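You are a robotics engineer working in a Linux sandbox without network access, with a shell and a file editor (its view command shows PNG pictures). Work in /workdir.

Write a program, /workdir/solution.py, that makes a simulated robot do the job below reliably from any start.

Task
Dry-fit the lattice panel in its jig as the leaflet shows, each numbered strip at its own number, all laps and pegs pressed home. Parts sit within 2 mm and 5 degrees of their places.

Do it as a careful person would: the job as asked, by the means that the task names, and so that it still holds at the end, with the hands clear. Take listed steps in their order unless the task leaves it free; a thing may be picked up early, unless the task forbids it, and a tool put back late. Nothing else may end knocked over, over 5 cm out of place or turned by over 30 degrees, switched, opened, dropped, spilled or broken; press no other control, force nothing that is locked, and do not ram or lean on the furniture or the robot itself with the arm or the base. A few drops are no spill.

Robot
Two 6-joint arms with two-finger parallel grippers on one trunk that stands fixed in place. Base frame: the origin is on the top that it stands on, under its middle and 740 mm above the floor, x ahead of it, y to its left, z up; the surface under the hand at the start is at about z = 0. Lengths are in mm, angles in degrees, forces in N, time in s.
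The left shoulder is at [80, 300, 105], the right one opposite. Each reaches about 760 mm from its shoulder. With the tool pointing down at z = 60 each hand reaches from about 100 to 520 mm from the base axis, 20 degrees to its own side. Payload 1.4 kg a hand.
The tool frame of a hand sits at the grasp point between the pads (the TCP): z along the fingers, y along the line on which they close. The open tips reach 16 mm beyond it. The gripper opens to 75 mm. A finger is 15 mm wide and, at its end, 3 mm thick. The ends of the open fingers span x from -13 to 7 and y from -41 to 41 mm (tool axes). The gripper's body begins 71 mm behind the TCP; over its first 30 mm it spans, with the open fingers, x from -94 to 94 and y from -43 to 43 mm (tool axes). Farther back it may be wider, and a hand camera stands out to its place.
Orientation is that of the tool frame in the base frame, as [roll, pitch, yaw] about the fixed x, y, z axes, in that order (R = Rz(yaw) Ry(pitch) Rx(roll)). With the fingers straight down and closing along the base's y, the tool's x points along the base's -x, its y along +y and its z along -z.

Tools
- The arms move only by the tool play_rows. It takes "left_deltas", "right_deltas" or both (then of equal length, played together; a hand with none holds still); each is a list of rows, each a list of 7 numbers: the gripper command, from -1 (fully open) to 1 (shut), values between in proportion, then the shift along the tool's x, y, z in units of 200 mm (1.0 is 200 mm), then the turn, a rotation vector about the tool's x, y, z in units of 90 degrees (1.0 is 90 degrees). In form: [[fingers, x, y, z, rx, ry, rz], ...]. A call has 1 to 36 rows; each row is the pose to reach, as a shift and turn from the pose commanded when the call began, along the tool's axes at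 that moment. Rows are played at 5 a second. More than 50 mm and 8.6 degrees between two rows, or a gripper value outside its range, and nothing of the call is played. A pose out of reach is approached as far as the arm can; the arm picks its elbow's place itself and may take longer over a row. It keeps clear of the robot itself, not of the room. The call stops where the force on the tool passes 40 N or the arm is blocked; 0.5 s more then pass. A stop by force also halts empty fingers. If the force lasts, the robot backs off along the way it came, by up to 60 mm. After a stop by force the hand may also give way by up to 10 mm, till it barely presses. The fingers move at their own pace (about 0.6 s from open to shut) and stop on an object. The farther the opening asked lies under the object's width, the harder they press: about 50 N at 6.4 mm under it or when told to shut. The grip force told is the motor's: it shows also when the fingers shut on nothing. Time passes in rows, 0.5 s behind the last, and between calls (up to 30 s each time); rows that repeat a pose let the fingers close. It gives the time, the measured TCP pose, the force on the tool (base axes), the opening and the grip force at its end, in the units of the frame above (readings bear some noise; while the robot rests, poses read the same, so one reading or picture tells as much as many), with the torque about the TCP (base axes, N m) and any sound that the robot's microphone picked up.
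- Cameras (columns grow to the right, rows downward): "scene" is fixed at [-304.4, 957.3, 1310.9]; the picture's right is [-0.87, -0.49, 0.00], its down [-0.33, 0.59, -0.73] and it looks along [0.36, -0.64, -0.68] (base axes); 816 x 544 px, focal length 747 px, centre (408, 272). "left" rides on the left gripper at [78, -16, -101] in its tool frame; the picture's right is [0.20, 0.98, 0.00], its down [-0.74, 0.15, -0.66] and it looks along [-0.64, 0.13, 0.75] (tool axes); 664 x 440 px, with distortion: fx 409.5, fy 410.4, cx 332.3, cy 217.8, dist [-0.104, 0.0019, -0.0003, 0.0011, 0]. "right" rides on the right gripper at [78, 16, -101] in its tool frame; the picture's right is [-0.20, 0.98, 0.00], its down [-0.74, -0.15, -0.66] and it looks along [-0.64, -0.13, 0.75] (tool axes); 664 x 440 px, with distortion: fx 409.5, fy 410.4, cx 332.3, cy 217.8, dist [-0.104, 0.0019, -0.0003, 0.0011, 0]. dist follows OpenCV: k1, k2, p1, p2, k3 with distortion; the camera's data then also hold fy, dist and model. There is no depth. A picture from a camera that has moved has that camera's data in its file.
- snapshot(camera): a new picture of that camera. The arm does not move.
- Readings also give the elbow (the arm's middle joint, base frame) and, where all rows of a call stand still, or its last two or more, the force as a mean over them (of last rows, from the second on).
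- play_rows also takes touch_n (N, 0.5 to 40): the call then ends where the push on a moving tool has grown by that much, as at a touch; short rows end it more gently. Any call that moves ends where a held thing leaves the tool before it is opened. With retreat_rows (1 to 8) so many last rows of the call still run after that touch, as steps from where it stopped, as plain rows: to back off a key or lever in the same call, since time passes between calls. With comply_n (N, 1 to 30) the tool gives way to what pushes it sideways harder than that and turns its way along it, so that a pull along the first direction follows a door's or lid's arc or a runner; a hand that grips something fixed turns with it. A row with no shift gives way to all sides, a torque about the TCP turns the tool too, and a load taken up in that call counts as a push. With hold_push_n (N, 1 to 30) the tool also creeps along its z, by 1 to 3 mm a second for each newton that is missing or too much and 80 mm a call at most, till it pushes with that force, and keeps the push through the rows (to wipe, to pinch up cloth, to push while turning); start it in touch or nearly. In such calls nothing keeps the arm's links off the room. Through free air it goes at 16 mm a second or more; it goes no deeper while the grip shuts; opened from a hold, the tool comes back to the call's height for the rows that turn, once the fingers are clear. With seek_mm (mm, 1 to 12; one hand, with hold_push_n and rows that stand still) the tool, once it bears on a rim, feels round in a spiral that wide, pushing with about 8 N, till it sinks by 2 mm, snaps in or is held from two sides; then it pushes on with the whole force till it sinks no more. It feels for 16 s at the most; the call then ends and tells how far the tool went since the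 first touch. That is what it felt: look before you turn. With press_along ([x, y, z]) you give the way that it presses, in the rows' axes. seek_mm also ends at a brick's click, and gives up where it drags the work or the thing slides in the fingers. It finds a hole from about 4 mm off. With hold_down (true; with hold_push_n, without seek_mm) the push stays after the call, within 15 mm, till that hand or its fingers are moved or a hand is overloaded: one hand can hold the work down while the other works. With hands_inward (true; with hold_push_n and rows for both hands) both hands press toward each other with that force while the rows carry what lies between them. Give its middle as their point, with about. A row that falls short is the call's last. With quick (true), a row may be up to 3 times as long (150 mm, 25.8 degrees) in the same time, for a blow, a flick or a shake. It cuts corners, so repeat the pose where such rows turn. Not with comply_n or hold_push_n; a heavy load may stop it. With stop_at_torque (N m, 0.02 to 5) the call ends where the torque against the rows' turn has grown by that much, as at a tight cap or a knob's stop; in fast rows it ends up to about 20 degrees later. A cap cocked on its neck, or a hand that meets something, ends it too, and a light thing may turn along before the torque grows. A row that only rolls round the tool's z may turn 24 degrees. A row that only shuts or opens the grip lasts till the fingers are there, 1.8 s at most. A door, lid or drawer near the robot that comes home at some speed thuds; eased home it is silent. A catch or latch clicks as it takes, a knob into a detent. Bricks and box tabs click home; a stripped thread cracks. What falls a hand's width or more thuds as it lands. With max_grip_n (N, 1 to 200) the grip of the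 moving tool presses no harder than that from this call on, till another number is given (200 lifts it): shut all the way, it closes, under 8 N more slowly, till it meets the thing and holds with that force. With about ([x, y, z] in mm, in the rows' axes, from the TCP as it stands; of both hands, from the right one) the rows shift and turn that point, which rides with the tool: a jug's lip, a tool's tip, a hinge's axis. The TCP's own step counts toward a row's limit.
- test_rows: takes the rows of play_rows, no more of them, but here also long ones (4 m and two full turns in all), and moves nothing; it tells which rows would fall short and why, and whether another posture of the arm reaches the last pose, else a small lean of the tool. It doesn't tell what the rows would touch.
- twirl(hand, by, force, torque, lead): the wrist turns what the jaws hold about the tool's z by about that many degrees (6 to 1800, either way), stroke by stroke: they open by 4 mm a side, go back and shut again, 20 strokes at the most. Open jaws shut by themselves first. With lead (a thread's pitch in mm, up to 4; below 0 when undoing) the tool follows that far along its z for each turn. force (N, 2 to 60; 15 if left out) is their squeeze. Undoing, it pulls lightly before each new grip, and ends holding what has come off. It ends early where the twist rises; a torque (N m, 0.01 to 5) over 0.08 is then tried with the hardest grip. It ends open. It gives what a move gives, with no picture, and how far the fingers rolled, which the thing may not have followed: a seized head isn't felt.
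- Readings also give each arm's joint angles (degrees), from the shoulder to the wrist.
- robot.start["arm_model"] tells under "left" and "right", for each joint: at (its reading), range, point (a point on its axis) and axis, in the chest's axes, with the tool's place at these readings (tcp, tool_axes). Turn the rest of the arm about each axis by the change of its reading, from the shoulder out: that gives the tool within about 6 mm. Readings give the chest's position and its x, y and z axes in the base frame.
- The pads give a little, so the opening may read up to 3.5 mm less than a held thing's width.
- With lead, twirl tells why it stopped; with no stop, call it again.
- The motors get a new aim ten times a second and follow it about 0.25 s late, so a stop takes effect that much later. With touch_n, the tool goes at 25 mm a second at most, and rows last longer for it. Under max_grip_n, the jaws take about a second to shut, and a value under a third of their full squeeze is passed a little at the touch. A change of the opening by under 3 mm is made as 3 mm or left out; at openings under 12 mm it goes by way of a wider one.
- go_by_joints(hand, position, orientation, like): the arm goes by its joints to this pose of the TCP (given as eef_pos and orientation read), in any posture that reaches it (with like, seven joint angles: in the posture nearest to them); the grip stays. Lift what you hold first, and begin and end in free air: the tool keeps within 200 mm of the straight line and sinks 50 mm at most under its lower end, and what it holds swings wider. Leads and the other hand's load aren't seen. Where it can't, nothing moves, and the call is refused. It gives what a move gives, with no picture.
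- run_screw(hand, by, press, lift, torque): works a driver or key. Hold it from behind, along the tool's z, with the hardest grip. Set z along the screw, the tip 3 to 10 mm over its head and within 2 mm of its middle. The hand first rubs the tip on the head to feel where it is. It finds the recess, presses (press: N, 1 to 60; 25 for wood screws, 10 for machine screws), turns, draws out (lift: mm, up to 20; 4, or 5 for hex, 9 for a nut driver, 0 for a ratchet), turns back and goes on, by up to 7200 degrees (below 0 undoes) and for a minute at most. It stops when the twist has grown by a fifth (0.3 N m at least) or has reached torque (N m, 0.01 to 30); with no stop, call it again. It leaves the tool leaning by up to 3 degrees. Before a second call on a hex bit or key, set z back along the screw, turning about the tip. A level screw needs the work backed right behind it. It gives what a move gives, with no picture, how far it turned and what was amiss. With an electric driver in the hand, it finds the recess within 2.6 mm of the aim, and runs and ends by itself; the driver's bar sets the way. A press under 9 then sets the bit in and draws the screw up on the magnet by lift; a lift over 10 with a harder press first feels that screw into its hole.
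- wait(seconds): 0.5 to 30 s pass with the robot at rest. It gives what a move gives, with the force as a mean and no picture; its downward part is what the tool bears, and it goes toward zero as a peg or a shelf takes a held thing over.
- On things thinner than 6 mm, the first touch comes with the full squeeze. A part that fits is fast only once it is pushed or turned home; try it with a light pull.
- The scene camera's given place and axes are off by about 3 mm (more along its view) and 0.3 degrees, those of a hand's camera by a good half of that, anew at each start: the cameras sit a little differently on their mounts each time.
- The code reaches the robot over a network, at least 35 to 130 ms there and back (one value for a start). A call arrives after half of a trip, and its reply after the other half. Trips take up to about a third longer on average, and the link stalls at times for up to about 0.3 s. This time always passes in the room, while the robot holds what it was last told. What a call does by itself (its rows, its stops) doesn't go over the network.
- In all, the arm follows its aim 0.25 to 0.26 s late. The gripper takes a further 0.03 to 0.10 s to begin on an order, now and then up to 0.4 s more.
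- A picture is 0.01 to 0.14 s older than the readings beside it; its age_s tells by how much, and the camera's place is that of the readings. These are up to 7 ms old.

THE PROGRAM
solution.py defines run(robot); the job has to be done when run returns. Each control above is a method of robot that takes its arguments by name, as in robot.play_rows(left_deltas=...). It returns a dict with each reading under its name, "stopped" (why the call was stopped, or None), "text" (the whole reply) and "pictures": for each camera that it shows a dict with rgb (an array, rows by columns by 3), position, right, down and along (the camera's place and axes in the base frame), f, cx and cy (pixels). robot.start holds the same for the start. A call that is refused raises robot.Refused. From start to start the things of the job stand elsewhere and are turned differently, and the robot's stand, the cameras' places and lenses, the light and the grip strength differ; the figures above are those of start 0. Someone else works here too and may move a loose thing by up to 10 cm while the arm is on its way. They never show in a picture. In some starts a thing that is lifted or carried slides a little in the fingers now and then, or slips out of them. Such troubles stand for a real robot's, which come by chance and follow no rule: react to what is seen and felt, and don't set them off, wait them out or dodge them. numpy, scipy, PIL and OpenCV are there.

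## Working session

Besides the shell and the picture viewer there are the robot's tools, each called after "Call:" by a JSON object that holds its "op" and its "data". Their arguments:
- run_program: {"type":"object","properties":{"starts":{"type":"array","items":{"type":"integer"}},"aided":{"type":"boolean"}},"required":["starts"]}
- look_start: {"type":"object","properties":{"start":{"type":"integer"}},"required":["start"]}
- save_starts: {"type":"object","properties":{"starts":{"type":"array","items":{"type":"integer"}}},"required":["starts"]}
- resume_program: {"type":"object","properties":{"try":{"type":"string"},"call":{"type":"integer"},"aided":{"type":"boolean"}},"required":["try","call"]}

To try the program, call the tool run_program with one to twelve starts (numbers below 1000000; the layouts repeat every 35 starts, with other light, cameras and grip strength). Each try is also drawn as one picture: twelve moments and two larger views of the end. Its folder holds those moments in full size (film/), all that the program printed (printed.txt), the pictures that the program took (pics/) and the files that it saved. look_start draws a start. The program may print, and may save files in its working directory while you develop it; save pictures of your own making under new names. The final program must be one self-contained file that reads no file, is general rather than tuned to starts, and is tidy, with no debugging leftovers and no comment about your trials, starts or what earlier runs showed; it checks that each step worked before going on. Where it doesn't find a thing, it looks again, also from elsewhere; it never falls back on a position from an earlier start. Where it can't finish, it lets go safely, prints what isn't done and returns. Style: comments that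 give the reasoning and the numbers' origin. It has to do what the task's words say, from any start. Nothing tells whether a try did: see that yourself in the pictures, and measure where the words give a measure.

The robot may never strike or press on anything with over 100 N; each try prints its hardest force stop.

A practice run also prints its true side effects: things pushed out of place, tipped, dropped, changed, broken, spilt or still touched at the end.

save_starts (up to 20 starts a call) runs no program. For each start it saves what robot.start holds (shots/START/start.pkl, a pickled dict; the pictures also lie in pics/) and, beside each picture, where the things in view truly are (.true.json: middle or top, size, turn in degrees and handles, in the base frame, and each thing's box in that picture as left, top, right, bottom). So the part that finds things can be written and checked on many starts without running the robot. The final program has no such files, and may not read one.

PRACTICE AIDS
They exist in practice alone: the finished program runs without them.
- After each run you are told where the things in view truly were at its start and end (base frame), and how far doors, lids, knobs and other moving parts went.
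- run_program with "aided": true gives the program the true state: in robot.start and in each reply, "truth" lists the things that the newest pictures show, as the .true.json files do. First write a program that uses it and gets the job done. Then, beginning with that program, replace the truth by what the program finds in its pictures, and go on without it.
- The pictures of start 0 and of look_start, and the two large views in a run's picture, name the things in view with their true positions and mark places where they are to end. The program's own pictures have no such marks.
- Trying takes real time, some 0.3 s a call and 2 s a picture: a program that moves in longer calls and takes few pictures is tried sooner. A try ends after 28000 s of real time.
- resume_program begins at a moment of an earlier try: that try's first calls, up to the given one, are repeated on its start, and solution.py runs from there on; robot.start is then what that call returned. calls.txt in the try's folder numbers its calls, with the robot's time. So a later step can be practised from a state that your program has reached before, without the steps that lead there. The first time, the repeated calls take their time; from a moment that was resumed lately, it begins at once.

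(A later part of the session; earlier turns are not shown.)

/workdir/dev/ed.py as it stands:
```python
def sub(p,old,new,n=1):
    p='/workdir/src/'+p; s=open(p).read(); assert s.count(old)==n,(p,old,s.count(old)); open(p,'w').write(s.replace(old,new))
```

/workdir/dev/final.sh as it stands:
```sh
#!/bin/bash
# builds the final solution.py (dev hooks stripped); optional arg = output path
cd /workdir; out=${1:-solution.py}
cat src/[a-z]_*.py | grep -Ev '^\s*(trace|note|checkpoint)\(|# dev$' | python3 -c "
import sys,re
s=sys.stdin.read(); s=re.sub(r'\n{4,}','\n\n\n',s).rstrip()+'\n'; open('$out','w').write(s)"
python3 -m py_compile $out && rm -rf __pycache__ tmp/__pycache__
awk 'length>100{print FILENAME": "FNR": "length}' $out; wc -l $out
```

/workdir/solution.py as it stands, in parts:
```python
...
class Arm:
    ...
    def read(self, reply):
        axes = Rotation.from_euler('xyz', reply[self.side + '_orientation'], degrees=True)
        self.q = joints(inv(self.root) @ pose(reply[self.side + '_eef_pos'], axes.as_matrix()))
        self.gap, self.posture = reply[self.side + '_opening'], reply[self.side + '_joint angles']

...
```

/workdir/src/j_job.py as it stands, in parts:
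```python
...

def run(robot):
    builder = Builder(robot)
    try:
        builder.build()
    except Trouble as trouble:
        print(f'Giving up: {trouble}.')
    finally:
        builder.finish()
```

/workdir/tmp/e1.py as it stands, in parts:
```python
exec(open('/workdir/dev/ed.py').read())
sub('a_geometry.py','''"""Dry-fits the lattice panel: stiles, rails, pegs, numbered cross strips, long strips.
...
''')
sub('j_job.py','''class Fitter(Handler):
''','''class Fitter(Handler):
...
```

```bash
cd /workdir && cat src/d_arm.py
```

```text
# ------------------------------------------------------------------------------------------------
# An arm's build: the joint axes of robot.start['arm_model'], the gripper as pictures show it
# ------------------------------------------------------------------------------------------------

SIDES = {'left': 1, 'right': -1}
UPPER_ARM, FOREARM, WRIST = 264, (-60, 245), 74
DOWN = turn(Y, 180)                     # tool axes with the fingers pointing down
TOOL = shift(-44, 0, -166.3) @ DOWN     # the TCP lies 44 mm beside the roll axis
TIP = 16                                # from the TCP to the fingertips
# Where the hand cameras are told to sit, in the tool's axes.
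MOUNTS = {'left': twist([78.4, -15.8, -101.5, -34.354, -27.971, 74.70]),
          'right': twist([78.4, 15.9, -101.5, -29.514, -36.2475, 96.824])}
# The joints' ranges; the elbow is straight at 14 degrees, and is kept well bent.
LOWEST, HIGHEST = np.array([-148, -88, 26, -88, -88, -118]), np.array([148, 118, 175, 88, 88, 118])


def links(q):
    """The frames behind the six joints, seen from the arm's root; the last one is the tool's."""
    q = np.moveaxis(q, -1, 0)
    return list(itertools.accumulate(
        [turn(Z, q[0]), shift(20) @ turn(Y, q[1]), shift(z=UPPER_ARM) @ turn(Y, q[2]),
         shift(FOREARM[0], 0, FOREARM[1]) @ turn(Y, q[3] - 180), shift(z=-WRIST) @ turn(X, q[4]),
         turn(Z, q[5]) @ TOOL], np.matmul))


def joints(tool):
    """The joint angles for a tool pose seen from the root, elbow up; NaN where out of reach."""
    flange = tool @ inv(TOOL)
    x, y, z = np.moveaxis(flange[..., :3, 3], -1, 0)
    swing = np.arctan2(y, x)
    M = turn(Z, -np.degrees(swing)) @ flange
    pitch = np.arctan2(M[..., 0, 2], M[..., 2, 2])
    out, high = np.hypot(x, y) - 20 + WRIST * np.sin(pitch), z + WRIST * np.cos(pitch)
    forearm = np.hypot(*FOREARM)
    cosine = (out ** 2 + high ** 2 - UPPER_ARM ** 2 - forearm ** 2) / (2 * UPPER_ARM * forearm)
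    bend = np.arccos(np.where(np.abs(cosine) <= 1, cosine, np.nan))
    shoulder = np.arctan2(out, high) - np.arctan2(forearm * np.sin(bend),
                                                  UPPER_ARM + forearm * cosine)
    elbow = bend + np.arctan2(-FOREARM[0], FOREARM[1])
    return np.degrees(np.stack([swing, shoulder, elbow, pitch + np.pi - shoulder - elbow,
                                np.arcsin(-M[..., 1, 2].clip(-1, 1)),
                                np.arctan2(M[..., 1, 0], M[..., 1, 1])], -1))


def leeway(q):
    """Degrees to the nearest joint limit."""
    return np.nan_to_num(np.minimum(q - LOWEST, HIGHEST - q).min(-1), nan=-99)


def torques(frames, point, force):
    """What a force at a point does to each joint (N m), all seen from the arm's root."""
    axes = np.stack([T[..., :3, axis] for T, axis in zip(frames, (Z, Y, Y, Y, X))]
                    + [-frames[5][..., :3, Z]], -2)
    pivots = np.stack([T[..., :3, 3] for T in frames[:5] + frames[4:5]], -2)
    return (np.cross(point[..., None, :] - pivots, force) * axes).sum(-1) / 1000


def own_weight(q):
    """The joint torques of the arm's own weight. Rough masses do, as only their trend is used."""
    frames = links(q)
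    _, shoulder, elbow, wrist, yaw, tool = (T[..., :3, 3] for T in frames)
    masses = ((1, (shoulder + elbow) / 2, 1.4), (2, (elbow + wrist) / 2, 1), (3, yaw, .4),
              (5, .36 * tool + .64 * yaw, .9))
    return sum(torques(frames, point, (0, 0, -9.81 * kg)) * (np.arange(6) <= last)
               for last, point, kg in masses)


# A finger by its cross-sections: tool z, x of its back edge, thickness. Its front is at x = 5.5.
FINGER = np.array([(16, -6, 2.7), (-10, -22, 8.5), (-35, -48, 19), (-62, -94, 30)])


def gripper_shape(opening):
    """What the gripper hides in its own camera's picture, with 2 mm to spare."""
    shape = Shape()
    for side in (-1, 1):
        rings = [[(x, side * (opening / 2 + y), z + 2) for x in (back - 2, 7.5)
                  for y in (-2, thickness + 2)] for z, back, thickness in FINGER]
        for lower, upper in zip(rings, rings[1:]):
            shape.hull(lower + upper, BLACK)
        shape.hull([(x, side * y, z) for x in (-94, 7.5) for z in (-52, -80)
                    for y in (opening / 2 - 2, opening / 2 + 29)], BLACK)
    shape.hull([(x, y - opening / 2, z) for x in (-3, 7) for y in (-28, 38) for z in (-61, -75)],
               BLACK)
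    shape.hull([(x, y, z) for x in (0, 5) for y in (-70, 70) for z in (-68, -90)], BLACK)
    return shape


def finger_balls(opening):
    """Balls (x, y, z, radius) that fill the fingers, in the tool's axes."""
    balls = []
    for z in (14.6, 11, 6.5, 1, -6, -14, -24, -37, -54):
        back, thickness = (np.interp(-z, -FINGER[:, 0], FINGER[:, k]) for k in (1, 2))
        radius = thickness / 2
        balls += [(x, sign * (opening / 2 + radius), z, radius) for sign in (-1, 1)
                  for x in np.linspace(back + radius, 5.5 - radius, 4)]
    return np.array(balls)


def hand_balls(side, opening):
    """The same for the whole hand with its camera; the bulky bits get some room."""
    balls = [(x, y, -77, 19) for x in (-80, -44, -8) for y in (-32, 0, 32)]
    balls += [(-44, 0, z, 38) for z in (-110, -145)]
    balls += [(x, -SIDES[side] * 16, -115, radius) for x, radius in ((20, 16), (50, 23), (87, 25))]
    return np.vstack([finger_balls(opening), balls])


def own_room(q, balls, radii=(36, 40, 35)):
    """The gap from balls that ride on the tool to the arm's own foot, shoulder and upper arm."""
    frames, gaps = links(q), []
    for link, zs, radius in zip((0, 1, 1), ((-105, 0), (0, 0), (0, UPPER_ARM)), radii):
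        local = apply(inv(frames[link]) @ frames[5], balls[:, :3])
        local[..., 2] -= local[..., 2].clip(*zs)
        gaps.append((norm(local, axis=-1) - balls[:, 3]).min(-1) - radius)
    return np.min(gaps, 0)


# Balls that fill the arm, for each link of links() in its own axes, with 5 mm to spare.
LINK_BALLS = {1: [(0, 0, z, 45) for z in (70, 135, 200)] + [(0, 0, 264, 62)],
              2: [(-55, 0, 35, 55), (-60, 0, 105, 43), (-60, 0, 175, 40), (-60, 0, 245, 45)],
              3: [(0, 0, -WRIST, 42), (85, 0, -WRIST, 46)]}
# What else the robot keeps its hands off, in the base frame, as test_rows shows it: the mast, and a
# box around each arm's foot and plate.
KEEP_OUT = [capsule((0, 0, 0), (0, 0, 24), 48), capsule((0, 0, 24), (0, 0, 86), 30),
            *(block((34, 86), (y - 101, y + 101), (0, 52)) for y in (-300, 300))]
# Folded up and back, the arm is clear of the bench, of the walls and of the other arm's work.
PARKED = np.array([20, -45, 100, 84, 0, 0])


class Calibration:
    """Where the tool truly is for given readings, learnt from pictures of the jig.

    The unknowns, six of each, with what is usual for these arms: the pose of the root, the
    joints' zero errors, their bending under load (degrees per N m), their play (degrees to either
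    side), and the pose of the camera on its mount.
    """

    USUAL = np.array([0] * 12 + [0, .04, 0, .75, .8, 0] + [.13, .04, .03, .05, .06, .03] + [0] * 6)
    SPREAD = np.array([8, 8, 5, .7, .7, .7, 1.5, 1, 1, 2.5, 3, 3, 0, .04, .06, .3, .3, 0,
                       .06, .03, .03, .03, .03, .03, 1.2, 1.2, 1.2, .17, .17, .17])
    SCATTER = np.array([.3, .3, .3, .06, .06, .06])  # what this model leaves unexplained

    def __init__(self, root, mount):
        self.nominal_root, self.nominal_mount = root, mount
        self.z = np.zeros(len(self.USUAL))  # the unknowns, in units of their spread
        self.covariance = np.eye(len(self.z))
        self.sightings = []

    def unknowns(self, z=None):
        return np.split(self.USUAL + self.SPREAD * (self.z if z is None else z), 5, -1)

    @property
    def root(self):
        return self.nominal_root @ twist(self.unknowns()[0])

    @property
    def mount(self):
        return self.nominal_mount @ twist(self.unknowns()[4])

    def true_joints(self, q, heading=0, z=None):
        _, zero, bending, play, _ = self.unknowns(z)
        return q + zero + bending * own_weight(q) - play * heading

    def readings(self, true, heading=0):
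        q = 2 * true - self.true_joints(true, heading)
        return q + true - self.true_joints(q, heading)

    def tool(self, q, heading=0):
        return self.root @ links(self.true_joints(q, heading))[-1]

    def camera(self, q, heading, z):
        root, *_, mount = self.unknowns(z)
        return (self.nominal_root @ twist(root) @ links(self.true_joints(q, heading, z))[-1]
                @ self.nominal_mount @ twist(mount))

    def slopes(self, q, heading):
        """The camera's poses for stacked readings, and their twists for each unknown."""
        step = 1e-3
        trials = self.z + np.vstack([0 * self.z, step * np.eye(len(self.z))])
        cameras = self.camera(q[:, None], heading[:, None], trials)
        twists = untwist(inv(cameras[:, :1]) @ cameras[:, 1:])
        return cameras[:, 0], twists.swapaxes(1, 2) / step

    def expect(self, q, heading):
        """The camera's pose, and the covariance of a twist about it."""
        (camera,), (J,) = self.slopes(q[None], heading[None])
        return camera, J @ self.covariance @ J.T + variances(*2 * self.SCATTER)

    def learn(self, q, heading, camera, information):
        """Adds a measured camera pose. Those taken near the newest one count most."""
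        self.sightings.append((q, heading, camera, np.linalg.inv(information + 1e-6 * np.eye(6))))
        qs, headings, cameras, covariances = (np.array(a) for a in zip(*self.sightings))
        distance = np.tanh(norm(qs - q, axis=1) / 30)
        firmness = np.linalg.inv(covariances + variances(*self.SCATTER)
                                 * (1 + 8 * distance[:, None, None]))
        for count in range(4):
            expected, J = self.slopes(qs, headings)
            misses = untwist(inv(expected) @ cameras)
            # A sighting that stays four deviations off counts half: it may be a false fit.
            surprise = np.einsum('ni,nij,nj->n', misses, firmness, misses) * (count > 0)
            weighted = J.swapaxes(1, 2) @ firmness / (1 + surprise / 16)[:, None, None]
            self.covariance = np.linalg.inv((weighted @ J).sum(0) + np.eye(len(self.z)))
            self.z = self.z + self.covariance @ ((weighted @ misses[..., None]).sum(0)[:, 0]
                                                 - self.z)


class Trouble(Exception):
    """A step didn't go as planned; the caller looks again and makes a new plan."""


class Arm:
    """Moves one arm along paths of joint readings. Poses given to it are true world poses."""

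    FRICTION = np.array([.18, .55, .35, .22, .22, .25])  # degrees by which the joints trail
    STIFFNESS = np.radians([80, 80, 80, 10, 10, 10])  # N m per degree of that trailing

    def __init__(self, robot, side):
        self.robot, self.side = robot, side
        self.root = shift(60, 300 * SIDES[side], 105)  # in the base frame
        self.calibration = self.load = None
        self.heading = np.zeros(6)  # which way each joint last moved, -1 to 1
        self.opening = 75
        self.read(robot.start)
        self.plan = self.aim = self.q  # where the joints should be, and what they are told
        self.adrift = True             # the pose that the robot counts rows from isn't known

    def read(self, reply):
        axes = Rotation.from_euler('xyz', reply[self.side + '_orientation'], degrees=True)
        self.q = joints(inv(self.root) @ pose(reply[self.side + '_eef_pos'], axes.as_matrix()))
        self.gap, self.posture = reply[self.side + '_opening'], reply[self.side + '_joint angles']
        self.force = np.array(reply[self.side + '_contact_force'])  # dev

    @property
    def tool(self):
        return self.calibration.tool(self.q, self.heading)

    @property
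    def planned(self):
        return self.calibration.tool(self.plan, self.heading)

    def solve(self, tools, heading=0):
        true = joints(inv(self.calibration.root) @ tools)
        return self.calibration.readings(true, heading)

    def allowance(self, q, opening):
        """How much nearer to itself the robot lets the hand come, give or take 6 mm."""
        balls = np.vstack([hand_balls(self.side, opening)[-14:],
                           finger_balls(opening) + (0, 0, 0, 8)])  # it is wary of the fingers
        middles = apply(self.root @ links(q)[-1], balls[:, :3])
        gaps = Space(None, KEEP_OUT).distance(middles.reshape(-1, 3)).reshape(middles.shape[:-1])
        return np.minimum(own_room(q, balls), (gaps - balls[:, 3]).min(-1))

    def rows(self, aims):
        """The arguments of play_rows for some joint aims."""
        steps = untwist(inv(links(self.aim)[-1]) @ links(aims)[-1])
        grip = np.full(len(aims), 1 - self.opening / 37.5)
        return {self.side + '_deltas': np.c_[grip, steps[:, :3] / 200, steps[:, 3:] / 90].tolist()}

    def permits(self, aims):
        """Whether the robot would follow some aims. It is asked only where that is in doubt."""
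        return (self.allowance(aims, self.gap).min() > 20 and leeway(aims).min() > 1
                or 'fall short' not in self.robot.test_rows(**self.rows(aims))['text'])

    def anchor(self):
        """Rows count from the commanded pose; go_by_joints is the way to set that outright."""
        tool = self.root @ links(self.plan)[-1]
        angles = Rotation.from_matrix(tool[:3, :3]).as_euler('xyz', degrees=True)
        try:
            self.read(self.robot.go_by_joints(hand=self.side, position=tool[:3, 3].tolist(),
                                              orientation=angles.tolist(), like=self.posture))
        except self.robot.Refused:
            return
        self.aim, self.adrift = self.plan, False

    def play(self, aims):
        """Sends joint aims as rows, five a second, with more in between where steps are long."""
        tools = links(np.array([self.aim, *aims]))[-1]
        steps = untwist(inv(tools[:-1]) @ tools[1:])
        counts = np.maximum(norm(steps[:, :3], axis=1) / 46, norm(steps[:, 3:], axis=1) / 8) + 1
        aims = np.vstack([np.linspace(a, b, int(count) + 1)[1:]
                          for a, b, count in zip([self.aim, *aims], aims, counts)])
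        for start in range(0, len(aims), 36):
            batch, before = aims[start:start + 36], self.q
            try:
                reply = self.robot.play_rows(**self.rows(batch))
            except self.robot.Refused as refusal:
                self.plan = self.aim
                raise Trouble(f'the {self.side} arm refused a move: {refusal}')
            self.read(reply)
            # A joint turns back only once its aim has crossed the band of friction.
            follower = before
            for aim in batch:
                moved = follower.clip(aim - self.FRICTION, aim + self.FRICTION) - follower
                follower, self.heading = follower + moved, (self.heading + moved / .15).clip(-1, 1)
            self.aim = batch[-1]
            if reply['stopped'] or 'out of reach' in reply['text']:
                self.plan = self.aim = self.q
                self.adrift = True
                raise Trouble(reply['stopped'] or f'the {self.side} arm fell short of its aim')
            if self.load and not self.holds(self.load[0].kind):
                self.plan = self.aim
                raise Trouble(f'the {self.load[0].kind.name} has slipped out of the fingers')

    def follow(self, path):
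        """Plays a path with each aim a little ahead of its joint, to make up for the friction."""
        lead = (self.aim - self.plan - self.bearing(self.plan)).clip(-self.FRICTION, self.FRICTION)
        aims = []
        for step in np.diff([self.plan, *path], axis=0):
            lead = (lead + step / .08 * self.FRICTION).clip(-self.FRICTION, self.FRICTION)
            aims.append(lead)
        self.plan = path[-1]
        self.play(path + np.array(aims) + self.bearing(path))

    def bearing(self, q):
        """How far the aims have to lie beyond the joints to carry the load."""
        if not self.load:
            return 0
        part, seat = self.load
        frames = links(q)
        return torques(frames, (frames[-1] @ seat)[..., :3, 3], (0, 0, part.kind.weight)) \
            / self.STIFFNESS

    def sweep(self, waypoints):
        """Goes through waypoints by the joints, easing in and out so that no corner is cut."""
        path = []
        for a, b in zip([self.plan, *waypoints], waypoints):
            tools = links(np.linspace(a, b, 11))[-1]
            steps = untwist(inv(tools[:-1]) @ tools[1:])
            # Rows may be 50 mm and 8.6 degrees apart; the easing is 1.5 times as fast mid-way.
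            rows = 15 * max(norm(steps[:, :3], axis=1).max() / 42,
                            norm(steps[:, 3:], axis=1).max() / 7.2)
            t = np.linspace(0, 1, int(rows) + 3)[1:, None]
            path += list(a + (b - a) * t * t * (3 - 2 * t))
        self.follow(np.array(path + path[-1:]))

    def line(self, target, step=8):
        """The readings along a straight line of the tool, so many mm apart at the most."""
        start = self.planned
        way = untwist(inv(start) @ target)
        count = int(max(norm(way[:3]) / step, norm(way[3:]) / step * 3)) + 1
        path = self.solve(start @ twist(way * np.arange(1, count + 1)[:, None] / count),
                          self.heading)
        if leeway(path).min() < 0:
            raise Trouble(f'the {self.side} arm does not reach that far')
        return path

    def move(self, target, step=8):
        path = self.line(target, step)
        self.follow(np.vstack([path, path[-1]]))

    def descend(self, tool, heights):
        """Comes down over a pose in stages, each making up for half of what the last one missed.

        That leaves about 0.6 mm of error. Returns the pose to aim at in place of tool.
        """
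        trim = np.zeros(6)
        for height in heights:
            self.move(up(tool, height) @ twist(trim), step=3)
            trim = (trim - untwist(inv(up(tool, height)) @ self.tool) / 2).clip(-3, 3)
        return tool @ twist(trim)

    def exert(self, T, loads, target=None):
        """Pushes at T, by rows of forces and a torque about its z.

        The tool meanwhile stays as planned, or goes on to a target nearby.
        """
        frames = links(self.calibration.true_joints(self.plan))
        T = inv(self.calibration.root) @ T
        units = [torques(frames, T[:3, 3], T[:3, axis]) for axis in (X, Y, Z)]
        units.append(torques(frames, T[:3, 3] + 1000 * T[:3, X], T[:3, Y]) - units[Y])
        end = self.plan if target is None else self.line(target)[-1]
        path, self.plan = np.linspace(self.plan, end, len(loads)), end
        # The aims lie centimetres beside the tool. Where they would come too close to the robot,
        # first the sideways push is cut back, and then the rest.
        shares = (np.linspace(2, 0, 13)[:, None, None] - (1, 1, 0, 0)).clip(0, 1)
        trials = path + self.bearing(end) + shares * loads @ np.array(units) / self.STIFFNESS
        room = np.minimum(self.allowance(trials, self.gap), 4 * leeway(trials))
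        for margin in (-6, -2, 2, 6, 12, np.inf):
            allowed = room > margin
            allowed[-1] = True
            aims = trials[allowed.argmax(0), np.arange(len(loads))]
            if self.permits(aims):
                break
        self.play(aims)

    def relax(self):
        """Takes all push off the joints."""
        self.plan = self.q
        if self.adrift:
            self.anchor()
        self.play([self.q] * 2)

    def grip(self, opening):
        """Moves the fingers. Aims that lead would let the arm creep on as they shake it."""
        self.opening, self.plan = opening, self.q
        self.play([self.q] * 3)

    def holds(self, kind):
        return -3.6 < self.gap - kind.width < 2  # the pads give by up to 3.5 mm

    def offset(self, T):
        """Where the held part is, as a twist from T."""
        return untwist(inv(T) @ self.tool @ self.load[1])
```

```bash
cd /workdir && cat src/c_vision.py src/f_planning.py
```

```text
# ------------------------------------------------------------------------------------------------
# Pictures: casting rays at the model, and fitting its edges to those in a picture.
# A "thing" is a pair (shape, pose); "xy" is a ray's direction in the camera's axes, at z = 1.
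# ------------------------------------------------------------------------------------------------

LUMA = np.array([.299, .587, .114])
# Brightness and two colour differences; those are weighted up as wood differs mainly in hue.
YCC = np.array([LUMA, 3 * ((1, 0, 0) - LUMA), 2 * ((0, 0, 1) - LUMA)])
TONES = COLOURS @ YCC.T
RANDOM = np.random.default_rng(0)


class View:
    """One picture. told: the camera's pose as reported; camera: its best known world pose."""

    def __init__(self, picture):
        self.rgb = picture['rgb'].astype('f4')
        self.ycc = cv2.transform(self.rgb, YCC)
        self.f = picture['f']
        self.size = np.array(self.rgb.shape[1::-1])
        self.matrix = np.array([[self.f, 0, picture['cx']],
                                [0, picture.get('fy', self.f), picture['cy']], [0, 0, 1]])
        self.dist = np.array(picture.get('dist', np.zeros(5)), float)
        axes = np.array([picture['right'], picture['down'], picture['along']]).T
        self.told = self.camera = pose(picture['position'], Rotation.from_matrix(axes).as_matrix())
        self.hand = []  # the gripper and what it holds, where they show in the picture
        soft = np.log(cv2.GaussianBlur(self.rgb, (0, 0), .7) + 4)
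        self.hue = soft[..., :2] - soft[..., 1:]  # log of red / green and of green / blue
        self.grey = np.zeros(2)                   # the hue that the grey bench has here

    def pixel(self, xy):
        """Column and row of rays, by OpenCV's lens model."""
        x, y = xy[..., 0], xy[..., 1]
        k1, k2, p1, p2 = self.dist[:4]
        r2 = np.minimum(x * x + y * y, 2.5)  # the polynomial folds back far outside the picture
        radial = 1 + k1 * r2 + k2 * r2 * r2
        bent = np.stack([x * radial + 2 * p1 * x * y + p2 * (r2 + 2 * x * x),
                         y * radial + 2 * p2 * x * y + p1 * (r2 + 2 * y * y)], -1)
        return bent * self.matrix.diagonal()[:2] + self.matrix[:2, 2]

    def inside(self, xy, border=3):
        pixel = self.pixel(xy)
        return ((pixel >= border) & (pixel <= self.size - 1 - border)).all(-1)

    def project(self, points):
        local = apply(inv(self.camera), points)
        return local[..., :2] / np.maximum(local[..., 2:], 1), local[..., 2]

    def grid(self, step):
        """The rays of every step-th pixel, as rows by columns."""
        pixels = np.stack(np.meshgrid(*(np.arange(0., n, step) for n in self.size)), -1)
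        rays = cv2.undistortPoints(pixels.reshape(-1, 1, 2), self.matrix, self.dist)
        return rays.reshape(pixels.shape)

    def sample(self, image, xy):
        """The image's values along rays that are given as rows by columns."""
        return cv2.remap(image, self.pixel(xy).astype('f4'), None, cv2.INTER_CUBIC,
                         borderMode=cv2.BORDER_REPLICATE)

    def redness(self):
        """About 0.28 on the parts, 0.16 on the pegs, and under 0.09 on jig, racks and bench."""
        return ((self.hue - self.grey) @ (1, -.35)).astype('f4')

    def yellowness(self):
        """About 0.35 on pine, 0.15 on plywood, and 0 on the bench."""
        return ((self.hue - self.grey) @ (-.35, 1)).astype('f4')

    def on_plane(self, xy, z):
        rays = np.c_[xy, np.ones(len(xy))] @ self.camera[:3, :3].T
        return self.camera[:3, 3] + rays * (z - self.camera[2, 3]) / np.minimum(rays[:, 2:], -1e-3)


def cast(camera, things, xy, shrink=0.):
    """For each ray: depth, material, how far the face points up, and which thing it meets."""
    rays = np.c_[xy, np.ones(len(xy))]
    depth = -(camera[2, 3] + shrink) / np.minimum(rays @ camera[2, :3], -1e-3)
    material, facing, which = np.full(len(xy), BENCH), np.ones(len(xy)), np.full(len(xy), -1)
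    world = inv(camera)

    def near(corners, x, y):
        if corners[:, 2].max() < 5:
            return np.zeros(0, int)
        spots = corners[:, :2] / np.maximum(corners[:, 2:], 1)
        low, high = spots.min(0), spots.max(0)
        return np.flatnonzero((x >= low[0]) & (x <= high[0]) & (y >= low[1]) & (y <= high[1]))

    for number, (shape, T) in enumerate(things):
        M = world @ T
        subset = near(apply(M, shape.corners), rays[:, 0], rays[:, 1])
        if not len(subset):
            continue
        eye, x, y, local = inv(M)[:3, 3], rays[subset, 0], rays[subset, 1], rays[subset] @ M[:3, :3]
        for corners, planes, stuff in shape.pieces:
            j = near(apply(M, corners), x, y)
            if not len(j):
                continue
            slope = planes[:, :3] @ local[j].T
            slope[np.abs(slope) < 1e-9] = 1e-9
            t = -(planes[:, :3] @ eye + planes[:, 3] + shrink)[:, None] / slope
            entries = np.where(slope < 0, t, -1e9)
            entry, leave = entries.max(0), np.where(slope > 0, t, 1e9).min(0)
            hit = (entry < leave) & (entry > 0) & (entry < depth[subset[j]])
            i = subset[j[hit]]
            depth[i], material[i], which[i] = entry[hit], stuff, number
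            facing[i] = planes[entries[:, hit].argmax(0), :3] @ T[2, :3]
    return depth, material, facing, which


def heights_of(things, points):
    """How high the things reach over some points."""
    far = 1e6
    xy = points.reshape(-1, 3)[:, :2] * (1, -1) / far
    return far - cast(shift(z=far) @ turn(X, 180), things, xy)[0]


class Edges:
    """The points on a group's edges that should show, with the colour step across each."""

    def __init__(self, view, group, others, limit=900):
        camera, things = view.camera, group + others
        rows = np.vstack([shape.edges_at(T) for shape, T in group])
        xy, depth = view.project(rows[:, :3])
        along = rows[:, 3:6] @ camera[:3, :3]
        along = along[:, :2] - xy * along[:, 2:]
        keep = np.flatnonzero((depth > 30) & view.inside(xy, 4) & (norm(along, axis=1) > .25))
        keep = keep[cast(camera, things, xy[keep], .15)[0] > depth[keep]]
        rows, xy, depth, along = rows[keep], xy[keep], depth[keep], along[keep]
        along /= norm(along, axis=1, keepdims=True)
        across = along[:, ::-1] * (-1, 1)

        # Paint the model at four spots across the edge. Light comes from above, so upright faces
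        # are about half as bright. Only a clear step with nothing else close to it is of use.
        spots = xy[:, None] + np.array([-2.6, -.7, .7, 2.6])[:, None] / view.f * across[:, None]
        behind, material, facing, _ = (a.reshape(-1, 4)
                                       for a in cast(camera, things, spots.reshape(-1, 2)))
        tone = TONES[material] * (.48 + .52 * facing.clip(0, 1))[..., None]
        mark = rows[:, 6].astype(int)
        tone[mark >= 0, :2] = TONES[mark[mark >= 0], None]
        steps = np.diff(tone, axis=1) / ((tone[:, 1:, :1] + tone[:, :-1, :1]) / 2 + 10)
        size = norm(steps, axis=2)
        keep = np.flatnonzero((size[:, 1] > .3) & (size[:, ::2].max(1, initial=0) < .2)
                              & (behind.min(1, initial=1e9) > depth - 12))
        if len(keep) > limit:
            keep = keep[np.linspace(0, len(keep) - 1, limit).astype(int)]
        self.view, self.count = view, len(keep)
        self.points, self.xy, self.depth = rows[keep, :3], xy[keep], depth[keep]
        self.along, self.across = along[keep], across[keep]
        self.step, self.thin = steps[keep, 1], mark[keep] == INK

    def jacobian(self, frame):
        """Pixels that each point moves across its edge for a twist of the group about frame."""
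        gradient = np.c_[self.across, -(self.across * self.xy).sum(1)]
        gradient = gradient * (self.view.f / self.depth[:, None]) @ self.view.camera[:3, :3].T
        gradient = gradient @ frame[:3, :3]
        return np.c_[gradient, np.radians(np.cross(apply(inv(frame), self.points), gradient))]

    def search(self, reach):
        """For each point, the four best fitting steps within reach: score and offset (pixels)."""
        view = self.view
        offsets = np.arange(-reach - 3, reach + 4)
        rays = self.xy[:, None] + offsets[:, None] * self.across[:, None] / view.f
        line = sum(view.sample(view.ycc, rays + t * self.along[:, None] / view.f)
                   for t in (-1, 0, 1)) / 3
        change = line[:, 4:] - line[:, :-4]  # the cameras blur colour more than brightness
        change[..., 0] = line[:, 3:-1, 0] - line[:, 1:-3, 0]
        change[self.thin] = ((line[:, 4:] + line[:, :-4]) / 2 - line[:, 2:-2])[self.thin]
        level = np.maximum(line[:, 3:-1, 0] + line[:, 1:-3, 0], 0) / 2 + 10
        wanted = self.step.copy()
        wanted[self.thin, 1:] = 0
        wanted /= norm(wanted, axis=1, keepdims=True) + 1e-9
        response = np.einsum('nkc,nc->nk', change, wanted)
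        agreement = (response / (norm(change, axis=2) + .1)).clip(0, 1) ** 3
        strength = (response / level - .04) / (.3 * norm(self.step, axis=1, keepdims=True))
        a, b, c = response[:, :-2], response[:, 1:-1], response[:, 2:]
        score = ((b >= a) & (b > c) & view.inside(rays[:, 3:-3], 2)) * \
            (strength.clip(0, 1) * agreement)[:, 1:-1]
        offset = offsets[3:-3] + ((c - a) / (2 * np.maximum(2 * b - a - c, 1e-4))).clip(-.5, .5)
        best = np.argsort(-score, axis=1)[:, :4]
        return np.take_along_axis(score, best, 1), np.take_along_axis(offset, best, 1)


class Fit:
    """The twist x about frame that lays a rigid group of things on the picture.

    prior: the covariance that x has beforehand. information: what the picture tells about x.
    share: how many of the count edge points were found, from 0 to about 0.85.
    """

    def __init__(self, view, group, others, frame, prior):
        self.x, self.information, self.share, self.count = np.zeros(6), np.zeros((6, 6)), 0., 0
        self.move = pose()
        for first in (True, False, False):
            edges = Edges(view, [(shape, self.move @ T) for shape, T in group], others)
            if edges.count < 8:
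                self.share = self.count = 0
                return
            self.improve(edges, edges.jacobian(frame @ twist(self.x)), prior, first)
            self.move = frame @ twist(self.x) @ inv(frame)

    def improve(self, edges, J, prior, first):
        """Least squares, in which an edge counts the less the farther (pixels) it is off."""
        spread = np.percentile(np.sqrt(np.einsum('ni,ij,nj->n', J, prior, J)), 80)
        reach = int(np.clip(2.5 * spread, 4, 70)) if first else 4
        score, offset = edges.search(reach)
        guesses, widths = np.zeros((1, 6)), (1.5, 1, .7, .7)
        if reach > 4:
            # Notches and tallies repeat, so the nearest edge may be the wrong one: draw many
            # twists from the prior, and follow up those that bring most points near an edge.
            guesses = RANDOM.multivariate_normal(np.zeros(6), prior, 80 * reach)
            guesses[0] = 0
            bins = np.arange(-reach - 8, reach + 9)
            nearness = (score[..., None] * np.exp(-(offset[..., None] - bins) ** 2 / 18)).max(1)
            index = (np.rint(guesses @ J.T).astype(int) - bins[0]).clip(0, len(bins) - 1)
            guesses = guesses[np.argsort(-nearness[np.arange(len(J)), index].sum(1))[:24]]
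            widths = (4, 3, 3, 2, 2, 1.5, 1.5, 1, 1, .7)
        # Neighbouring points err alike: all together count as 40 at most, of 0.5 pixels each.
        noise, firmness = .25 * max(1, edges.count / 40), np.linalg.inv(prior)
        for width in widths:
            misses = offset - (guesses @ J.T)[..., None]
            weights = score * np.exp(-misses ** 2 / (2 * width ** 2))
            best = weights.argmax(2)[..., None]
            weights, misses = (np.take_along_axis(a, best, 2)[..., 0] for a in (weights, misses))
            information = (J.T * weights[:, None]) @ J / noise
            pull = (weights * misses) @ J / noise - (self.x + guesses) @ firmness
            guesses = guesses + np.linalg.solve(information + firmness, pull[..., None])[..., 0]
        unlikely = np.einsum('hi,ij,hj->h', self.x + guesses, firmness, self.x + guesses)
        best = np.argmax(weights.sum(1) - 2 * noise * unlikely)
        self.x = untwist(twist(self.x) @ twist(guesses[best]))
        self.edges, self.weights = edges, weights[best]  # dev
        self.information = information[best]
        self.share, self.count = weights[best].mean(), edges.count


# ------------------------------------------------------------------------------------------------
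# Planning: room for the arm, ways through it, places to look from, and grasps
# ------------------------------------------------------------------------------------------------

SWAY = np.array([1, 1, .8, .5, .5, .4])  # how much a degree of each joint moves things about


class Space:
    """The obstacles for one arm."""

    def __init__(self, arm, blocks):
        self.arm = arm
        frames, self.halves, self.radii = (np.array(a) for a in zip(*blocks))
        self.frames = inv(frames)

    def distance(self, points):
        """From each point (N x 3) to the nearest obstacle."""
        nearest = np.full(len(points), 200.)
        low, high = points.min(0), points.max(0)
        middles = apply(self.frames, [(low + high) / 2])[:, 0]
        close = (norm(np.maximum(np.abs(middles) - self.halves, 0), axis=1) - self.radii
                 < norm(high - low) / 2 + 120)
        for frame, half, radius in zip(self.frames[close], self.halves[close], self.radii[close]):
            beyond = np.abs(points @ frame[:3, :3].T + frame[:3, 3]) - half
            deepest = np.maximum(np.maximum(beyond[:, 0], beyond[:, 1]), beyond[:, 2])
            outside = np.maximum(beyond, 0)
            away = np.sqrt(np.einsum('ij,ij->i', outside, outside)) + np.minimum(deepest, 0)
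            nearest = np.minimum(nearest, away - radius)
        return nearest

    def clearance(self, q, opening, load=None):
        """The least gap around arm, hand and load (kind, pose in the tool), for stacked q."""
        true = self.arm.calibration.true_joints(q)
        frames = [self.arm.calibration.root @ T for T in links(true)]
        hand = hand_balls(self.arm.side, opening)
        if load:
            hand = np.vstack([hand, part_balls(*load)])
        groups = [(frames[5], hand)] + [(frames[k], np.array(b)) for k, b in LINK_BALLS.items()]
        least = np.full(len(q), 200.)
        for frame, balls in groups:
            middles = apply(frame, balls[:, :3])
            gaps = self.distance(middles.reshape(-1, 3)).reshape(len(q), -1) - balls[:, 3]
            least = np.minimum(least, gaps.min(1))
        if load:
            least = np.minimum(least, own_room(true, part_balls(*load), (42, 48, 48)))
        # What the robot allows has a margin in it already.
        as_read, as_is = self.arm.allowance(np.stack([q, true]), opening)
        return np.minimum(least, 1.5 * np.minimum(as_read - 2, as_is + 3))

    def route(self, goal, opening, load, margin):
        """Waypoints from where the arm is to goal; None if no way is found."""
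        ends = np.array([self.arm.plan, goal])
        end_tools, end_gaps = links(ends)[-1], self.clearance(ends, opening, load)
        if end_gaps[1] < 0:
            return None

        def walk(a, b):
            """The postures from a toward b as far as they have room, and whether that is all."""
            q = np.linspace(a, b, int(np.abs(b - a) @ SWAY / 2) + 3)
            # The full margin can't be had at ends that lie close to something; it is built up.
            away = norm(links(q)[-1][:, None, :3, 3] - end_tools[:, :3, 3], axis=2)
            needed = np.minimum((np.minimum(end_gaps, margin) - 1 + .08 * away).min(1), margin)
            roomy = self.clearance(q, opening, load) >= needed
            return q[:max(roomy.argmin(), 1)] if not roomy.all() else q, roomy.all()

        def ways():
            """Straight, over the top, folded up, and along random trees grown from both ends."""
            yield list(ends)
            for height in (30, 60, 90, 120):
                yield [ends[0], *(raised(q, height) for q in ends), goal]
            yield [ends[0], *(folded(q) for q in ends), goal]
            trees = [[ends[0]]], [[goal]]
            for attempt in range(400):
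                own, other = trees[attempt % 2], trees[1 - attempt % 2]
                branch = own[-1 - int(len(own) * RANDOM.random() ** 2)]
                q = branch[-1]
                lures = raised(q, 150), folded(q), other[0][0]
                aim = q + RANDOM.random() * (lures[RANDOM.integers(3)] - q) \
                    + RANDOM.normal(0, RANDOM.uniform(1, 10), 6) / SWAY ** 2
                steps = walk(q, aim.clip(LOWEST + 3, HIGHEST - 3))[0]
                if len(steps) > 3:
                    own.append(branch + [steps[-2]])
                    nearest = min(other, key=lambda each: np.abs(each[-1] - steps[-2]) @ SWAY)
                    if walk(steps[-2], nearest[-1])[1]:
                        yield (own[-1] + nearest[::-1])[::1 - 2 * (attempt % 2)]

        for way in ways():
            if all(walk(a, b)[1] for a, b in zip(way, way[1:])):
                for k in list(range(len(way) - 2, 0, -1)):
                    if walk(way[k - 1], way[k + 1])[1]:
                        del way[k]
                return way[1:]
        return None


def raised(q, height):
    """The posture with the wrist so much higher, drawn in where the reach runs out."""
    tool = links(q)[-1]
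    inward = -tool[:3, 3] * (1, 1, 0) / norm(tool[:2, 3])
    trials = joints(pose((0, 0, height) + np.arange(0, 200, 10)[:, None] * inward) @ tool)
    usable = trials[:, 2] > LOWEST[2] + 3
    return trials[usable.argmax()].clip(LOWEST + 3, HIGHEST - 3) if usable.any() else q


def folded(q):
    """The parked posture, swung and rolled like q."""
    return np.r_[q[0], PARKED[1:5], q[5]]


def part_balls(kind, T):
    """Balls (x, y, z, radius) that fill a part."""
    kind, T = kind.upright, T @ kind.origin
    if kind is PEG:
        return np.c_[apply(T, [(0, 0, z) for z in np.linspace(4, 31, 5)]), np.full(5, 4.5)]
    xs = np.linspace(-1, 1, int(kind.length / 14)) * (kind.length / 2 - 6)
    ys, zs, radius = ((-8, 8), (8,), 9.5) if kind.width > kind.height else ((0,), (5, 13), 6)
    middles = list(itertools.product(xs, ys, zs))
    return np.c_[apply(T, middles), np.full(len(middles), radius)]


def viewpoints(arm, view, points, weights, distances, opening):
    """Postures that show weighted points, and how well: nothing hidden, from above and near."""
    count = 5000
    targets = points[RANDOM.choice(len(points), count, p=weights / weights.sum())]
    targets[::2] = weights @ points / weights.sum()
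    root = arm.calibration.root
    swing = np.degrees(np.arctan2(*(targets[:, :2] - root[:2, 3]).T[::-1]))
    tools = (turn(Z, swing + RANDOM.uniform(-150, 150, count))
             @ turn(X, RANDOM.normal(0, 15, count))
             @ DOWN @ turn(Y, RANDOM.uniform(-35, 35, count)))
    cameras = tools @ arm.calibration.mount
    rays = np.c_[RANDOM.uniform(-.5, .5, count), RANDOM.uniform(-.4, 0, count), np.ones(count)]
    rays *= RANDOM.uniform(*distances, count)[:, None] / norm(rays, axis=1, keepdims=True)
    cameras[:, :3, 3] = targets - (cameras[:, :3, :3] @ rays[..., None])[..., 0]
    q = arm.solve(cameras @ inv(arm.calibration.mount))
    keep = np.flatnonzero(leeway(q) > 5)[:500]
    q, cameras = q[keep], cameras[keep]

    local = apply(inv(cameras), points)
    xy = local[..., :2] / np.maximum(local[..., 2:], 1)
    step = 8
    rays = view.grid(step)
    hand = [(gripper_shape(opening + 4), up(inv(arm.calibration.mount), 1000))]
    hidden = (cast(shift(z=1000), hand, rays.reshape(-1, 2))[3] == 0).reshape(rays.shape[:2])
    column, row = np.moveaxis((view.pixel(xy) / step).round().astype(int), -1, 0)
    seen = view.inside(xy, 20) & ~hidden[row.clip(0, len(hidden) - 1),
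                                         column.clip(0, hidden.shape[1] - 1)]
    distance = norm(local, axis=2)
    steepness = (cameras[:, None, 2, 3] - points[:, 2]) / distance
    quality = ((steepness - .4) / .4).clip(0, 1) * (1.2 * distances[1] / distance).clip(0, 1) ** 3
    return q, (seen * quality) @ weights


def grasps(kind):
    """Tool poses on an upright part, and what speaks against each.

    The fingers close across the part. They may lean along it: leaning outward adds reach.
    """
    tools, costs = [], []
    depths = (kind.depth, 5.5) if kind in (CROSS, LONG) else (kind.depth,)
    for hold, lean, flip, depth in itertools.product(kind.holds, range(-30, 41, 10), kind.flips,
                                                     depths):
        tool = turn(Z, flip) @ DOWN @ turn(Y, -lean)
        tips = apply(tool, [(-6, 0, TIP), (5.5, 0, TIP)])
        # The middle of the pads' contact with the part goes to the hold.
        contact = tips[:, 0].mean() + tool[0, 2] / tool[2, 2] * depth / 2
        tools.append(shift(hold - contact, 0, kind.height - depth - tips[:, 2].min()) @ tool)
        costs.append((lean / 20) ** 2 + (hold / 40) ** 2 + 1.5 * (kind.depth - depth))
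    return np.array(tools), np.array(costs)


HOVER = 32  # lifts a part out of any rack or notch with 15 mm to spare


def strain(arm, tools):
    """What speaks against working at these tool poses; inf if they are out of reach."""
    q = arm.solve(np.stack([tools, up(tools, HOVER + 4)]))
    room = leeway(q).min(0)
    return np.where(room > 3, 12 / np.maximum(room, 3), np.inf), q[0]
```

```bash
cd /workdir && python3 - <<'E'
exec(open('/workdir/dev/ed.py').read())
sub('j_job.py',"def run(robot):\n","def run(robot):\n    \"\"\"Does the job, or as much of it as can be done, and leaves the hands clear.\"\"\"\n")
E
dev/final.sh && python3 dev/lint.py solution.py; grep -nE "trace|note\(|checkpoint|# dev|start [0-9]|trial[s]? " solution.py | head -20; cp solution.py tmp/final_v1.py; md5sum solution.py
```

```text
2432 solution.py
unused top ['run']
unread attrs set()
no docstring: [] []
740:        trials = self.z + np.vstack([0 * self.z, step * np.eye(len(self.z))])
936:        trials = path + self.bearing(end) + shares * loads @ np.array(units) / self.STIFFNESS
1186:        trials = [np.exp(-(along[:, None] - bars - slip) ** 2 / (2 * .8 ** 2)).sum(1)
1188:        scores.append(max(np.corrcoef(profile, trial)[0, 1] for trial in trials))
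1291:    trials = joints(pose((0, 0, height) + np.arange(0, 200, 10)[:, None] * inward) @ tool)
2216:            return (levers[part] @ np.linalg.solve(firmness[part], levers[part].T)).trace() ** .5
9d904b3721bc7df35fab2329f46cfac6  solution.py
```

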